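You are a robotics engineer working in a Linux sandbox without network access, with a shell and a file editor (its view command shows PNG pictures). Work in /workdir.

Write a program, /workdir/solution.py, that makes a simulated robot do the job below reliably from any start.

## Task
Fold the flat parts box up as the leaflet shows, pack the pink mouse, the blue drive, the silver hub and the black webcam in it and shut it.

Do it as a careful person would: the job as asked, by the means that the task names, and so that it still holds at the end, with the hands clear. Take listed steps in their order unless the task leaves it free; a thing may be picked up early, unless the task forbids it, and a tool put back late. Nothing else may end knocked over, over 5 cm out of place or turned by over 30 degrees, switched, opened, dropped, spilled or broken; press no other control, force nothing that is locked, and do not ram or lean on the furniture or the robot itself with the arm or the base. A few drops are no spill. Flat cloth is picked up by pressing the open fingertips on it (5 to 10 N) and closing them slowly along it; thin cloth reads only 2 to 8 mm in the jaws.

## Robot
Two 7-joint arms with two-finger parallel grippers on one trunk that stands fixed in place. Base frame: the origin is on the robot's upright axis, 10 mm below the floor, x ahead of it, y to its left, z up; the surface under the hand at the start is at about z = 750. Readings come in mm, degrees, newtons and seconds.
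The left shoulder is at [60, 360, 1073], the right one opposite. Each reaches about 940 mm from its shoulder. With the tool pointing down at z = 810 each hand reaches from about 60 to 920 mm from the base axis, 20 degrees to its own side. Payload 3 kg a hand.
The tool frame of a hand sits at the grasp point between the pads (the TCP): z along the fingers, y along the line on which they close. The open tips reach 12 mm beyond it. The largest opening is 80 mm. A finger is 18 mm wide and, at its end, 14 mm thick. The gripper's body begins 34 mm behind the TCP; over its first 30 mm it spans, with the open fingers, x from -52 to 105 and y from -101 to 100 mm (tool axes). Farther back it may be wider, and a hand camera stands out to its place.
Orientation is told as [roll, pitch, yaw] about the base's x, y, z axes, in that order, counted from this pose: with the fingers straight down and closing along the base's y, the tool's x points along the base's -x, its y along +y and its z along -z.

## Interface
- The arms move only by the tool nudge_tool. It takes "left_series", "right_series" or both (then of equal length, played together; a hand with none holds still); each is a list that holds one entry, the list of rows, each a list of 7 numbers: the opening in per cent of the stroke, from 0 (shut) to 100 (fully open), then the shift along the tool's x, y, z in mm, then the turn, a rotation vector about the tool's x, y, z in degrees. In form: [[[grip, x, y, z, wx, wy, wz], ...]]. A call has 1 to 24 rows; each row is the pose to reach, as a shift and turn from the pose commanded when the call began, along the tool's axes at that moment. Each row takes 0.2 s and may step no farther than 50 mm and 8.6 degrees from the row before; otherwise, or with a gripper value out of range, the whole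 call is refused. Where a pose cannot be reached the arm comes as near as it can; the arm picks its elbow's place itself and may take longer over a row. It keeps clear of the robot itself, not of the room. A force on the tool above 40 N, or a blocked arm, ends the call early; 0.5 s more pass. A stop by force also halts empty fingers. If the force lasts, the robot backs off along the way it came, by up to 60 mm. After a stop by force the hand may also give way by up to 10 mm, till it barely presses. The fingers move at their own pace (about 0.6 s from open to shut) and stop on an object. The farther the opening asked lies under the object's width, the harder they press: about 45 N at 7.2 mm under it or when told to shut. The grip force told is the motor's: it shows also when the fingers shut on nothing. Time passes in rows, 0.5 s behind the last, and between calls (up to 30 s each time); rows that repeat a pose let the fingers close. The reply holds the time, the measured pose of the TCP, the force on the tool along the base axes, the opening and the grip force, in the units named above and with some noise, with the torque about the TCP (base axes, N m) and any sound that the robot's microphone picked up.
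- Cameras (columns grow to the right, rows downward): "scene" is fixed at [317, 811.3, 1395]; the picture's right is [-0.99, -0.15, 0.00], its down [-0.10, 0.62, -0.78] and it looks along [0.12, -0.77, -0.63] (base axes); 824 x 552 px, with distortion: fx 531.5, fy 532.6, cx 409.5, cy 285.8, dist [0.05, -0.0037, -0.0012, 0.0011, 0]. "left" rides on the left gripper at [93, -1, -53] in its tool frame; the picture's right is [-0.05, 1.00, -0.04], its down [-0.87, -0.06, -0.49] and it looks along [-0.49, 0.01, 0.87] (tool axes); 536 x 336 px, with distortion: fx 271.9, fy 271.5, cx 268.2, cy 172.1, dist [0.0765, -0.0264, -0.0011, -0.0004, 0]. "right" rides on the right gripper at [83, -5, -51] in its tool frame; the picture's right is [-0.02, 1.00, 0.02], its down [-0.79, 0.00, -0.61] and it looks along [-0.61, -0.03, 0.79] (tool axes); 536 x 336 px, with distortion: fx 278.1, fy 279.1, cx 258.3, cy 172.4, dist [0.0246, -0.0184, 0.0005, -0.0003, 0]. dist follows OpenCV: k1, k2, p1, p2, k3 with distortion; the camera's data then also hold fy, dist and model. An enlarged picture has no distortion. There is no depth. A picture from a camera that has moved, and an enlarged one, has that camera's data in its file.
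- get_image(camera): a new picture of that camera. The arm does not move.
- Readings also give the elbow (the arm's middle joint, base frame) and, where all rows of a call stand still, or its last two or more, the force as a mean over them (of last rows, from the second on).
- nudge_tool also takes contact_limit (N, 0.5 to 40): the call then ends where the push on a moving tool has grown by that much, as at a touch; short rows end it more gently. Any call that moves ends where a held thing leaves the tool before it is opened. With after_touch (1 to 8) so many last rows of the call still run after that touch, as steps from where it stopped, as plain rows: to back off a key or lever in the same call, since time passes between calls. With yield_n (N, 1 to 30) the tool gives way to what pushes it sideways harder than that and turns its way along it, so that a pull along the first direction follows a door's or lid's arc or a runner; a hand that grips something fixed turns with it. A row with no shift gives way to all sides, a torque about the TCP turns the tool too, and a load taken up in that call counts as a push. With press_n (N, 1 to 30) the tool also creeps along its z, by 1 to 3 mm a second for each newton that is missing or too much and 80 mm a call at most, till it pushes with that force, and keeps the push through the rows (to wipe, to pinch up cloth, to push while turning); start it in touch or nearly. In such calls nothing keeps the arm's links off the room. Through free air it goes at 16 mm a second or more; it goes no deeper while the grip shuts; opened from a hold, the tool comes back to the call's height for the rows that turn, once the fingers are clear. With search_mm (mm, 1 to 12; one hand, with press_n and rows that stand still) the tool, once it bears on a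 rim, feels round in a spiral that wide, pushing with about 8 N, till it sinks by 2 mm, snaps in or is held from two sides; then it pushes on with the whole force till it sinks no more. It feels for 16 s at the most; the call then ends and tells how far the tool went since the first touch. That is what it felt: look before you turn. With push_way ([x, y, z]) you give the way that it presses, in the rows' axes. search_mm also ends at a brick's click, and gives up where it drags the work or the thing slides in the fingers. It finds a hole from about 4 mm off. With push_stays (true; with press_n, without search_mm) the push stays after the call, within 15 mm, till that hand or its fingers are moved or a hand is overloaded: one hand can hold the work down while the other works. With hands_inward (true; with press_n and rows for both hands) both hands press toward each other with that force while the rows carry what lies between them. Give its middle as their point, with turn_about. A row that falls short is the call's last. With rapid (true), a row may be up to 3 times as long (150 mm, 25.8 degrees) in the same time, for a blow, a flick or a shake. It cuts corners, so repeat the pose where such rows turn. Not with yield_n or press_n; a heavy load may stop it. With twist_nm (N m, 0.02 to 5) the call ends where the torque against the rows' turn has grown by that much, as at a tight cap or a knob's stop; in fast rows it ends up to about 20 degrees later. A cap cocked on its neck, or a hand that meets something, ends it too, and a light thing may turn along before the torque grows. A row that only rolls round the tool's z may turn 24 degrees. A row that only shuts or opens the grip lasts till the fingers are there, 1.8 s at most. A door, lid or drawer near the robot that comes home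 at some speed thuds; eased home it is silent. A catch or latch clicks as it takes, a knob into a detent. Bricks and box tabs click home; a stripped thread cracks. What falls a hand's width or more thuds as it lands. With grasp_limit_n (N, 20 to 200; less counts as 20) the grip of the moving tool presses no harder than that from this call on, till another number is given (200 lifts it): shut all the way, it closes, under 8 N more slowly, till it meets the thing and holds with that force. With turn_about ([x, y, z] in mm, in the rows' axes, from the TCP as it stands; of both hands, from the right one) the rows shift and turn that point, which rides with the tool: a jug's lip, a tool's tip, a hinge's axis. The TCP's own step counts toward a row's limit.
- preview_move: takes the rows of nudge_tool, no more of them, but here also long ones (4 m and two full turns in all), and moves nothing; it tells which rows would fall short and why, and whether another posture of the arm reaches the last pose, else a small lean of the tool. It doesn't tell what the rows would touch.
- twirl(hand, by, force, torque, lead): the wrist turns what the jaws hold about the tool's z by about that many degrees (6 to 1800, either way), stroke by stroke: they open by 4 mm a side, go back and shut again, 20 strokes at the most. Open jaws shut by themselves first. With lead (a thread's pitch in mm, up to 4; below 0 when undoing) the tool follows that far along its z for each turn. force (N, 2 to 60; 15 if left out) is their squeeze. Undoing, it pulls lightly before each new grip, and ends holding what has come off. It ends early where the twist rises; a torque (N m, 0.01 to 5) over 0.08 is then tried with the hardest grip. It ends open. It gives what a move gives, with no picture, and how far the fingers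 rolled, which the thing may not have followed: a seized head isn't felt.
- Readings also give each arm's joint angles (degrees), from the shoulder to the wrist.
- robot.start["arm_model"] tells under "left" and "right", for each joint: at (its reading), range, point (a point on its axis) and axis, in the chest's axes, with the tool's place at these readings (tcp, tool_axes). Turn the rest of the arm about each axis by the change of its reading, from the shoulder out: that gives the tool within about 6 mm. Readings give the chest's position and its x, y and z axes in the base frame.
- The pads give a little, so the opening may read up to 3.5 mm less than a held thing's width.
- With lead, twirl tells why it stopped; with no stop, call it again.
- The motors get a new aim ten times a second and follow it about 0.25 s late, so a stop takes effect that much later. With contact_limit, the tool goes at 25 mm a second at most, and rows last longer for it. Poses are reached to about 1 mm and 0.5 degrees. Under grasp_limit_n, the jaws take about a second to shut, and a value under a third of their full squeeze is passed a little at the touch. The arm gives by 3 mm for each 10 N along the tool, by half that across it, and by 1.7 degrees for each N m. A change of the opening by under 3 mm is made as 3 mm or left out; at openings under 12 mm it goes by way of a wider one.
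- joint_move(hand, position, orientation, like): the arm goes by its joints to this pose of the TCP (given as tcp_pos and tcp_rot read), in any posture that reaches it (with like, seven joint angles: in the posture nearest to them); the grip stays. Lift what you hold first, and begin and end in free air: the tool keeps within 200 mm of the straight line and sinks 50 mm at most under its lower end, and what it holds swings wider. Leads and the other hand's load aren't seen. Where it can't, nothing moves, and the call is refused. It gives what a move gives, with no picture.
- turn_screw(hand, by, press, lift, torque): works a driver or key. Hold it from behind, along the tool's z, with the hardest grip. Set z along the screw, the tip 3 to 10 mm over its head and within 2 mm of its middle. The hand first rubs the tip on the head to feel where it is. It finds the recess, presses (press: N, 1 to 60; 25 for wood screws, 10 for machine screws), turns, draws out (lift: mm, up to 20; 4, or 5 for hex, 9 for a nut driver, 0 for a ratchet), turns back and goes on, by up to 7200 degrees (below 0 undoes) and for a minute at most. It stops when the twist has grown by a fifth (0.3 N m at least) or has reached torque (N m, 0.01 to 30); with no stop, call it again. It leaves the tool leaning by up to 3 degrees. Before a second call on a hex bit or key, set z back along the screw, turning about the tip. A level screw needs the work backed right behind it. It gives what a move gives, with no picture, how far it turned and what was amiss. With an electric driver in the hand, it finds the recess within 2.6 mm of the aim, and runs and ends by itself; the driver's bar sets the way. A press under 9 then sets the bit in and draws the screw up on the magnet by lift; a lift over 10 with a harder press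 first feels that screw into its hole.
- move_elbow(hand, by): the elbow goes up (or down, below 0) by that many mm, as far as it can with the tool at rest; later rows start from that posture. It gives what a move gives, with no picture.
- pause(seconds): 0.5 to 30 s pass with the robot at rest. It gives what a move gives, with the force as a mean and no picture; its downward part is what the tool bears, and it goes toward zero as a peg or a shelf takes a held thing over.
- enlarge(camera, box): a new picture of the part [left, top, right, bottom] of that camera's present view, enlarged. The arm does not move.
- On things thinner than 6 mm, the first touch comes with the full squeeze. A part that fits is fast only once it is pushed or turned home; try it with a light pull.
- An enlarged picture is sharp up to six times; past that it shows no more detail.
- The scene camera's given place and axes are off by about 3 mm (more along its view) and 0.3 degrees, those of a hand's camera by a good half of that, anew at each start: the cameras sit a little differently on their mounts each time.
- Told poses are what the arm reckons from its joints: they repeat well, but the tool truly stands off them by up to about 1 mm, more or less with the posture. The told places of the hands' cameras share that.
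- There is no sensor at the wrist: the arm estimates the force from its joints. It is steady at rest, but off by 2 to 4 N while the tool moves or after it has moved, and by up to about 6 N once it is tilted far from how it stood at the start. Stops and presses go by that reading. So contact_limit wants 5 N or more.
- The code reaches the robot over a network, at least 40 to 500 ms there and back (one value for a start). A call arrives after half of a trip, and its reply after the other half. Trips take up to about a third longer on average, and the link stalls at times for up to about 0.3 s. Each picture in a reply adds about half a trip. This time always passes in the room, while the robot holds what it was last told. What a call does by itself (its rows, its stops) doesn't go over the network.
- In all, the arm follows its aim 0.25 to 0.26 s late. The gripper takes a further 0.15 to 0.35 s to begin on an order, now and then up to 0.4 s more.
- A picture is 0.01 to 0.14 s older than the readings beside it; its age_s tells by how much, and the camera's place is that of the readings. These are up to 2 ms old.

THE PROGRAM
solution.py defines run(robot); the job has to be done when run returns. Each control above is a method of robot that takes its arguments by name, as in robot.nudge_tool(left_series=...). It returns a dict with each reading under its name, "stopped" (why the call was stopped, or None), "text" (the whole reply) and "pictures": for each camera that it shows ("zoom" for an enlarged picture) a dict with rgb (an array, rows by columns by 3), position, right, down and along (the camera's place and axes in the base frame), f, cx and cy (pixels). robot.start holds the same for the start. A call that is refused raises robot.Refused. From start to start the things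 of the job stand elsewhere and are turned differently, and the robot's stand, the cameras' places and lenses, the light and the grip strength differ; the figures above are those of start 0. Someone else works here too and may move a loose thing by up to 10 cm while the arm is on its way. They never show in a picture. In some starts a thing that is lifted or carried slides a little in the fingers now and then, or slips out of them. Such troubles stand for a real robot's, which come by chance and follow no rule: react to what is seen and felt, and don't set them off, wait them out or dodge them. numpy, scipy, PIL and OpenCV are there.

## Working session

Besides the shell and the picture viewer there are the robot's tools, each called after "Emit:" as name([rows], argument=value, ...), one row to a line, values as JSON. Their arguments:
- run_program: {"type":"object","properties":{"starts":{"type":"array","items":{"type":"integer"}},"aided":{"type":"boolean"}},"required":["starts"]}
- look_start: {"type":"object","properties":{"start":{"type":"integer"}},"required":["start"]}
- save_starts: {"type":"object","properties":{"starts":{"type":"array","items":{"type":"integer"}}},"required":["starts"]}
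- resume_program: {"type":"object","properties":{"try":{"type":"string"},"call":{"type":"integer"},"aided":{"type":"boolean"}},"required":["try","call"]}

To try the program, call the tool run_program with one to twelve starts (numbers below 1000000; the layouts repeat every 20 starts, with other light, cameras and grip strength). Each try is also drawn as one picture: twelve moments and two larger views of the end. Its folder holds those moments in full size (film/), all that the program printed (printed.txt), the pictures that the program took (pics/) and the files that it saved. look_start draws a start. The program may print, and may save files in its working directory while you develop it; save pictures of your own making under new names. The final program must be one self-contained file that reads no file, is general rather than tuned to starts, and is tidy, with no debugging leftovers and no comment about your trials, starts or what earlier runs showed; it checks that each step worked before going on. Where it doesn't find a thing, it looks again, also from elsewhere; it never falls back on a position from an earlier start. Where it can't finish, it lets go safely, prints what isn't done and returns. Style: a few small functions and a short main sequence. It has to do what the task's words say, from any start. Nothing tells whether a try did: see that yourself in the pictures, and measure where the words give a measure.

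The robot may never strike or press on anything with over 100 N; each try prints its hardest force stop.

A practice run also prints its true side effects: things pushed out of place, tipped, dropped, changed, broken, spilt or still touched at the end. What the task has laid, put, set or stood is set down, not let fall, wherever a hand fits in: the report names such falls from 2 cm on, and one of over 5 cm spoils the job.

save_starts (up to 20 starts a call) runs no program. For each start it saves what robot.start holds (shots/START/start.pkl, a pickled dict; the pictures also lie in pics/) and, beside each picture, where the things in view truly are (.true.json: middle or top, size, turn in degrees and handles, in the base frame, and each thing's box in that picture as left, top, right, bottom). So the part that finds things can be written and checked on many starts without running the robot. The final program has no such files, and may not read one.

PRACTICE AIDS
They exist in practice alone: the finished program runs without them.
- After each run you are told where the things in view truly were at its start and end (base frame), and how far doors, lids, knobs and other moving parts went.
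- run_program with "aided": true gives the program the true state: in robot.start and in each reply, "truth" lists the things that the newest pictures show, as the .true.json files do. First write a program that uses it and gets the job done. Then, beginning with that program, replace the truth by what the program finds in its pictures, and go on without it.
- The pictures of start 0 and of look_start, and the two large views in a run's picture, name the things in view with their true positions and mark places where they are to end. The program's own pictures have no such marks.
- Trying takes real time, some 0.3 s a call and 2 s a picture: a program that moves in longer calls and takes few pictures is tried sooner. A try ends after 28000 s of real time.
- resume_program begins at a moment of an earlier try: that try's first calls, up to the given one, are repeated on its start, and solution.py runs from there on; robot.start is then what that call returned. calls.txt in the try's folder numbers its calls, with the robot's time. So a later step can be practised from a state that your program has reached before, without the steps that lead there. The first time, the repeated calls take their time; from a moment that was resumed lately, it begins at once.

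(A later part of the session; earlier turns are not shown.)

Emit:
run_program(starts=[5], aided=true)

```text
start 5: the program ran to its end; ended at 166 s after 111 calls; force stops 0; side effects: none; picture: runs/057_start5/film.png
truly, at the start (base frame, mm): flat parts box middle [512.0, 245.0, 739.0], turned -13.0 degrees; pink mouse middle [396.0, -223.0, 754.0], turned 66.0 degrees; flat parts box inside top [512.0, 247.0, 741.0], turned -13.0 degrees; blue drive middle [602.0, -51.0, 746.0], turned 83.0 degrees; silver hub middle [564.0, -283.0, 747.0], turned -108.0 degrees; black webcam middle [495.0, -42.0, 750.0], turned -64.0 degrees; flat parts box front wall middle [489.0, 143.0, 739.0], turned to -0.0 degrees (shut 90.0, open 0.0); flat parts box wall top middle [484.0, 118.0, 739.0], turned to -0.0 degrees (shut 90.0, open 0.0); flat parts box left side middle [391.0, 272.0, 739.0], turned to -0.0 degrees (shut 90.0, open 0.0); flat parts box left front ear middle [368.0, 168.0, 739.0], turned to -0.0 degrees (shut 90.0, open 0.0); flat parts box inner wall middle [478.0, 93.0, 739.0], turned to 0.0 degrees (shut 90.0, open 0.0); flat parts box back wall middle [535.0, 347.0, 739.0], turned to -0.0 degrees (shut 90.0, open 0.0); flat parts box right side middle [633.0, 218.0, 739.0], turned to 0.0 degrees (shut 90.0, open 0.0); flat parts box right front ear middle [610.0, 114.0, 739.0], turned to -0.0 degrees (shut 90.0, open 0.0); flat parts box left back ear middle [414.0, 373.0, 739.0], turned to 0.0 degrees (shut 90.0, open 0.0); flat parts box right back ear middle [656.0, 319.0, 739.0], turned to 0.0 degrees (shut 90.0, open 0.0)
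truly, at the end (base frame, mm): flat parts box middle [505.0, 255.0, 739.0], turned -14.0 degrees; pink mouse middle [396.0, -223.0, 754.0], turned 66.0 degrees; flat parts box inside top [505.0, 256.0, 741.0], turned -14.0 degrees; blue drive middle [602.0, -51.0, 746.0], turned 83.0 degrees; silver hub middle [564.0, -283.0, 747.0], turned -108.0 degrees; black webcam middle [495.0, -42.0, 750.0], turned -64.0 degrees; flat parts box left side middle [400.0, 280.0, 761.0], turned to 72.3 degrees (shut 90.0, open 0.0); flat parts box left back ear middle [424.0, 381.0, 760.0], turned to -1.3 degrees (shut 90.0, open 0.0); flat parts box left front ear middle [374.0, 177.0, 761.0], turned to -1.3 degrees (shut 90.0, open 0.0); flat parts box back wall middle [530.0, 356.0, 739.0], turned to -0.0 degrees (shut 90.0, open 0.0); flat parts box front wall middle [480.0, 153.0, 739.0], turned to 0.0 degrees (shut 90.0, open 0.0); flat parts box wall top middle [474.0, 128.0, 739.0], turned to -0.0 degrees (shut 90.0, open 0.0); flat parts box inner wall middle [468.0, 103.0, 739.0], turned to -0.0 degrees (shut 90.0, open 0.0); flat parts box right side middle [615.0, 228.0, 759.0], turned to 60.5 degrees (shut 90.0, open 0.0); flat parts box left lid wing middle [443.0, 482.0, 739.0], turned to 0.0 degrees (shut 90.0, open 0.0); flat parts box lid middle [553.0, 452.0, 739.0], turned to 0.0 degrees (shut 90.0, open 0.0)
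truly, parts that move: flat parts box front wall turns from 90 (shut) to 0 (open) degrees: -0 at the start, -0 to 0.2 on the way, 0 at the end; flat parts box wall top turns from 90 (shut) to 0 (open) degrees: -0 at the start, -0 to -0 on the way, -0 at the end; flat parts box left side turns from 90 (shut) to 0 (open) degrees: -0 at the start, -0.1 to 134.9 on the way, 72.3 at the end; flat parts box left front ear turns from 90 (shut) to 0 (open) degrees: -0 at the start, -1.3 to 0.1 on the way, -1.3 at the end; flat parts box inner wall turns from 90 (shut) to 0 (open) degrees: 0 at the start, 0 to 0 on the way, -0 at the end; flat parts box back wall turns from 90 (shut) to 0 (open) degrees: -0 at the start, -0 to -0 on the way, -0 at the end; flat parts box right side turns from 90 (shut) to 0 (open) degrees: 0 at the start, 0 to 115.3 on the way, 60.5 at the end; flat parts box right front ear turns from 90 (shut) to 0 (open) degrees: -0 at the start, -0 to -0 on the way, -0 at the end
--- right side left
#14 lifted -0 h0 l [107.  -0.  17.] ln19 F [-0.  1. 29.] g70/65:17N box 515,244,-13 rs=38
#17  off l [108.  -0.  24.] ln20 F [-0.  2. -0.] g80/80:0N box 512,245,-13 rs=15
#30 lifted -9 h8 l [97.  0. 20.] ln27 F [ 5.  3. 24.] g55/52:6N box 507,247,-13 rs=62
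#33  off l [104.   0.  30.] ln26 F [-2.  1. -1.] g80/80:0N box 501,248,-13 rs=29
#46 lifted -11 h15 l [91.  0. 18.] ln27 F [ 3.  3. 23.] g48/46:5N box 496,250,-14 rs=81
#51 bent l [76.  0. 21.] ln27 F [-1.  2. 15.] g22/21:2N box 496,250,-14 rs=115
#53  off l [53. -0. 57.] ln26 F [-0.  1. -1.] g80/80:0N box 451,267,-19 rs=61
--- left side right
#72 lifted -8 h8 r [-96.   3.  17.] ln25 F [-4. -7. 26.] g50/52:0N box 449,270,-19 
#75  off r [-106.   -0.   28.] ln26 F [ 0. -1. -2.] g80/80:0N box 455,267,-19 
#88 lifted -0 h8 r [-98.   3.  21.] ln25 F [-4. -5. 24.] g60/58:7N box 456,269,-19 TILT5 ls=64
#91  off r [-105.    0.   28.] ln26 F [ 1. -0. -1.] g80/80:0N box 459,265,-19 ls=31
#102 lifted -3 h15 r [-89.   3.  17.] ln25 F [-3. -5. 22.] g52/52:0N box 460,266,-19 ls=86
#108 bent r [-76.   3.  13.] ln26 F [-5.  1. 15.] g22/21:4N box 461,266,-19 ls=135
#110  off r [-54.  -0.  48.] ln26 F [-1. -1. -1.] g80/80:0N box 505,255,-14 ls=72
left front ear no hand finds room
left back ear no hand finds room
right front ear no hand finds room
right back ear no hand finds room
```

```bash
cd /workdir; ls; ls src dev; wc -l src/*
```

```text
dev
pics
runs
shots
solution.py
src
start0
dev:
arm.py
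chk.py
geo.py
hooks.py
leaf.py
lib.py
maps.py
mk.sh
mont.py
off.py
ortho.py
poses.npy
sum.py
trial.py

src:
10_geometry.py
20_blank.py
30_arm.py
40_plan.py
60_fold.py
   87 src/10_geometry.py
   59 src/20_blank.py
  153 src/30_arm.py
  184 src/40_plan.py
  132 src/60_fold.py
  615 total
```

```bash
cd /workdir; cat src/10_geometry.py src/20_blank.py src/30_arm.py
```

```text
"""Fold the flat parts box, pack the four things in it and shut it.

Lengths are in mm and angles in degrees. The box frame has its origin on the table under the
middle of the box's floor, y toward the lid and z up.
"""
from collections import namedtuple
from itertools import product

import cv2
import numpy as np
from scipy import ndimage
from scipy.optimize import least_squares
from scipy.spatial.distance import cdist
from scipy.spatial.transform import Rotation


class Trouble(Exception):
    """A step did not work out."""


# ---------------------------------------------------------------- geometry

def vec(*values):
    return np.array(values, float)


X, Y, UP = np.eye(3)
TOOL_DOWN = np.diag([-1.0, 1.0, -1.0])
Pose = namedtuple("Pose", "p R gap")


def turn(axis, angle):
    return Rotation.from_rotvec(np.multiply.outer(angle, axis), degrees=True).as_matrix()


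def heading(angle):
    return vec(np.cos(np.radians(angle)), np.sin(np.radians(angle)), 0)


def azimuth(v):
    return np.degrees(np.arctan2(v[..., 1], v[..., 0]))


def norm(v):
    return np.linalg.norm(v, axis=-1)


def along(corners, spacing):
    """Points along the line through the corners."""
    corners = np.asarray(corners, float)
    return np.vstack([np.linspace(a, b, int(norm(b - a) / spacing) + 2)
                      for a, b in zip(corners, corners[1:])])


def box_distance(points, low, high):
    """Signed distance of points from an axis-aligned box."""
    out = np.maximum(np.subtract(low, points), np.subtract(points, high))
    return norm(np.maximum(out, 0)) + np.minimum(out.max(-1), 0)


class Frame:
    """A place on the table with a turn about the vertical."""

    def __init__(self, origin, yaw):
        self.origin, self.yaw, self.R = np.array(origin, float), yaw, turn(UP, yaw)

    def to_base(self, points):
        return np.asarray(points, float) @ self.R.T + self.origin

    def to_local(self, points):
        return (np.asarray(points, float) - self.origin) @ self.R

    def tool(self, camera, lean=0, toward=0):
        """Tool axes: fingers down, camera toward one azimuth, wrist leaning toward another."""
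        return self.R @ turn(heading(toward + 90), lean) @ turn(UP, camera - 180) @ TOOL_DOWN

    def pose(self, point, R, gap, side=None):
        """Pose with the middle of the fingertips at the point, or, with a side (an azimuth),
        the gripping edge of the fingertip on that side."""
        y = 0 if side is None else gap / 2 * np.sign(R[:, 1] @ self.R @ heading(side))
        return Pose(self.to_base(point) - R @ vec(0, y, TIP), R, gap)


def shifted(pose, by):
    return pose._replace(p=pose.p + by)


# ---------------------------------------------------------------- the blank

CARD = 3.0
Panel = namedtuple("Panel", "parent outward hinge outline")


def mirrored(half):
    return half + [(-x, y) for x, y in reversed(half)]


def cut_blank():
    """The panels as they lie flat: parent, azimuth away from it, place of the crease, outline."""
    panels = {
        "floor": Panel(None, 0, 0, mirrored([(101.5, -81.5), (101.5, 81.5)])),
        "front wall": Panel("floor", -90, 81.5, mirrored([(102.5, -126.5), (102.5, -81.5)])),
        "wall top": Panel("front wall", -90, 126.5, mirrored([(98.5, -133.3), (98.5, -126.5)])),
        "inner wall": Panel("wall top", -90, 133.3, mirrored([(95.5, -175.3), (98.5, -133.3)])),
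        "back wall": Panel("floor", 90, 81.5, mirrored([(101, 81.5), (101, 126.5)])),
        "lid": Panel("back wall", 90, 126.5, mirrored([(97.2, 126.5), (97.2, 279.3)])),
        "flap": Panel("lid", 90, 279.3, mirrored([(91.5, 279.3), (80, 315.5)])),
    }
    for side, sign, outward in (("right", 1, 0), ("left", -1, 180)):
        for name, parent, way, hinge, outline in (
            ("side", "floor", outward, 101.5,
             [(101.5, -78.3), (146.5, -78.3), (146.5, 78.3), (101.5, 78.3)]),
            ("back ear", f"{side} side", 90, 78.3,
             [(104, 78.3), (144.5, 78.3), (144.5, 110), (134.5, 130), (104, 130)]),
            ("front ear", f"{side} side", -90, 78.3,
             [(104, -136.5), (134, -136.5), (144, -116), (144, -78.3), (104, -78.3)]),
            ("wing", "lid", outward, 97.2,
             [(97.2, 131.5), (106, 134), (118, 146), (133.2, 172), (133.2, 258), (97.2, 272)]),
        ):
            panels[f"{side} {name}"] = Panel(parent, way, hinge,
                                             [(sign * x, y) for x, y in outline][::sign])
    return panels


PANELS = cut_blank()


def folded(name, angles, points=None):
    """Where points of a panel (its outline if none are given) are at these crease angles."""
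    points = np.array(PANELS[name].outline if points is None else points, float)
    if points.shape[1] == 2:
        points = np.column_stack([points, np.full(len(points), CARD / 2)])
    while (panel := PANELS[name]).parent:
        pivot = heading(panel.outward) * panel.hinge + UP * CARD / 2
        points = (points - pivot) @ turn(heading(panel.outward - 90), angles.get(name, 0)).T + pivot
        name = panel.parent
    return points


def standing_edges(*states):
    """Points on all card edges that are off the table in any of these states."""
    outlines = [folded(name, angles) for angles in states for name in PANELS]
    points = np.vstack([along([*corners, corners[0]], 10) for corners in outlines])
    return np.unique(points[points[:, 2] > 2 * CARD].round(), axis=0)


# ---------------------------------------------------------------- the arms

TIP = 12.0
FINGER = 13.0
OPEN = 80.0
HAND_BOXES = [((-22, -101, -60), (22, 101, -34)), ((-32, -101, -140), (32, 101, -60)),
              ((-52, -40, -80), (-20, 40, -40)), ((20, -12, -95), (80, 12, -55))]


class Arm:
    """One arm: a model of its links, and the calls that move it."""

    def __init__(self, robot, name):
        self.robot, self.name, self.reply = robot, name, robot.start
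        self.model = {key: np.array(value) for key, value in robot.start["arm_model"][name].items()}
        self.chest = vec(*robot.start["chest position"])
        self.shoulder = self.chest + self.model["point"][0]
        self.sign = self.model["axis"][0][2]
        self.aim = self.measured()
        self.camera = (robot.start["pictures"][name]["position"] - self.aim.p) @ self.aim.R

    def read(self, key):
        return np.array(self.reply[f"{self.name}_{key}"], float)

    def measured(self):
        R = Rotation.from_euler("xyz", self.read("tcp_rot"), degrees=True).as_matrix() @ TOOL_DOWN
        return Pose(self.read("tcp_pos"), R, float(self.read("finger_gap")))

    def joints(self):
        return self.read("joint angles")

    def links(self, q):
        """Joint points, joint axes, tool place and tool axes for rows of joint angles."""
        R, shift, points, axes = np.tile(np.eye(3), (len(q), 1, 1)), self.chest, [], []
        model = self.model
        for axis, point, angle in zip(model["axis"], model["point"], (q - model["at"]).T):
            points.append(R @ point + shift)
            axes.append(R @ axis)
            R = R @ turn(axis, angle)
            shift = points[-1] - R @ point
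        return np.array(points), np.array(axes), R @ model["tcp"] + shift, R @ model["tool_axes"].T

    def solve(self, poses, swivel=0.0):
        """Joint angles for the poses, and the degrees to spare before a joint's limit."""
        p, R = np.array([pose.p for pose in poses]), np.array([pose.R for pose in poses])
        q = np.tile(vec(0, 15, 0, 120, 0, 50, 0), (len(p), 1))
        bearing = azimuth(p - 200 * R[:, :, 2] - self.shoulder)
        q[:, 0], q[:, 2] = self.sign * bearing - 0.8 * swivel, swivel
        q[:, 6] = self.sign * (bearing - azimuth(R[:, :, 0]) + 180)
        liked = q.copy()
        for pull in [0.6] * 9 + [0] * 3:
            points, axes, at, now = self.links(q)
            error = np.hstack([(p - at) / 300, np.cross(now, R, axis=1).sum(2) / 2])[..., None]
            J = np.dstack([np.cross(axes, at - points) / 300, axes]).transpose(1, 2, 0)
            Jt = J.transpose(0, 2, 1)
            step = np.radians((liked - q) * (0, 0, pull, 0, pull, 0, 0))[..., None]
            step = (step + Jt @ np.linalg.solve(J @ Jt + 1e-4 * np.eye(6), error - J @ step))[..., 0]
            q += np.degrees(step / np.maximum(1, 2 * np.abs(step).max(1, keepdims=True)))
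        q[:, 6] = (q[:, 6] + 225) % 360 - 225
        low, high = self.model["range"].T
        low = np.maximum(low, (-180, -180, -180, 35, -180, 3, -360))  # elbow and wrist stay bent
        spare = np.minimum(q - low, high - q).min(1)
        return q, np.where(norm(error[..., 0]) < 0.003, spare, -90)

    def balls(self, q):
        """The arm as balls (centres, radii): first its foot, last its hand."""
        (_, shoulder, _, elbow, wrist, _, flange), axes, p, R = self.links(np.atleast_2d(q))
        x, y, z = R.transpose(2, 0, 1)
        upper, fore = self.sign * axes[2], self.sign * axes[4]
        balls = [(shoulder - UP * d, r) for d, r in ((290, 90), (200, 68), (120, 64))]
        balls += [(shoulder + axes[1] * d, 62) for d in (-60, 60)]
        balls += [(shoulder + upper * d, 60) for d in (130, 235)]
        balls += [(elbow + axes[3] * d, 58) for d in (-55, 55)]
        balls += [(wrist - fore * d + axes[5] * s, r) for d, s, r in (
            (295, 0, 58), (220, 0, 58), (175, 45, 45), (130, 72, 35), (90, 82, 35), (50, 88, 36),
            (0, 82, 50), (0, 35, 50), (0, -5, 50))]
        balls += [(flange - z * d, 48) for d in (145, 107, 71, 35)]
        balls += [(p - z * d + y * s, r) for d, r in ((120, 30), (88, 34), (58, 27))
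                  for s in (-77, -38, 0, 38, 77)]
        balls += [(p - z * 62 - x * 28 + y * s, 27) for s in (-25, 25)]
        balls += [(p + R @ (self.camera - (3, 0, 8)), 26)]
        return np.stack([ball[0] for ball in balls], 1), vec(*[ball[1] for ball in balls])

    def hand_clearance(self, poses, points, fingers=True):
        """For each pose, the least distance between the hand and the points."""
        if not len(points):
            return np.full(len(poses), np.inf)
        boxes = HAND_BOXES + [(self.camera - (22, 18, 26), self.camera + (15, 18, 10))]
        gaps = []
        for pose in poses:
            local = (points - pose.p) @ pose.R
            parts = [box_distance(local, *box) for box in boxes]
            if fingers:
                local[:, 1] = np.abs(local[:, 1]) - pose.gap / 2
                parts += [box_distance(local, (-9, 0, -7), (9, 13, TIP)),
                          box_distance(local, (-10, 4, -16), (10, 20, -7)),
                          box_distance(local, (-11, 8, -34), (11, 26, -16))]
            gaps.append(np.min(parts))
        return np.array(gaps)

    def jump(self, pose, q):
        """Go to the pose by the joints."""
        angles = Rotation.from_matrix(pose.R @ TOOL_DOWN).as_euler("xyz", degrees=True)
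        try:
            self.reply = self.robot.joint_move(hand=self.name, position=pose.p.tolist(),
                                               orientation=angles.tolist(), like=q.tolist())
        except self.robot.Refused as refusal:
            raise Trouble(f"the {self.name} arm finds no way: {refusal}") from None
        self.aim = pose._replace(gap=self.aim.gap)
        self.check()

    def move(self, *poses, step=30, settle=0, **options):
        """Go through the poses in straight lines, at most step mm a row."""
        path = [self.aim]
        for pose in poses:
            last = path[-1]
            swing = Rotation.from_matrix(last.R.T @ pose.R).as_rotvec(degrees=True)
            count = int(max(norm(pose.p - last.p) / step, norm(swing) / 6)) + 1
            path += [Pose(last.p + (pose.p - last.p) * t, last.R @ turn(swing, t), pose.gap)
                     for t in np.arange(1, count + 1) / count]
        path = path[1:] + path[-1:] * settle
        for first in range(0, len(path), 24):
            part, (p, R, _) = path[first:first + 24], self.aim
            rows = [[np.clip(100 * pose.gap / OPEN, 0, 100), *(pose.p - p) @ R,
                     *Rotation.from_matrix(R.T @ pose.R).as_rotvec(degrees=True)] for pose in part]
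            self.reply = self.robot.nudge_tool(**{f"{self.name}_series": [np.array(rows).tolist()]},
                                               **options)
            self.aim = part[-1]
            self.check()

    def check(self):
        problem = self.reply["stopped"] or "out of reach" in self.reply["text"] and "out of reach"
        if problem:
            self.sync()
            raise Trouble(f"the {self.name} arm: {problem}")

    def sync(self):
        """Take the measured pose as the commanded one; right only in free air."""
        self.aim = self.measured()._replace(gap=self.aim.gap)

    def grip(self, gap, **options):
        self.move(self.aim._replace(gap=gap), settle=1, **options)

    def press(self, way, force, *poses, **options):
        """Push that way (base axes) with that force while going through the poses."""
        self.move(*poses, press_n=force, push_way=(way @ self.aim.R).tolist(), **options)

    def back_off(self, *shifts, step=20):
        """Leave a contact by these shifts, one after the other."""
        self.move(*[shifted(self.aim, by) for by in np.cumsum(shifts, 0)], step=step)
        self.sync()
```

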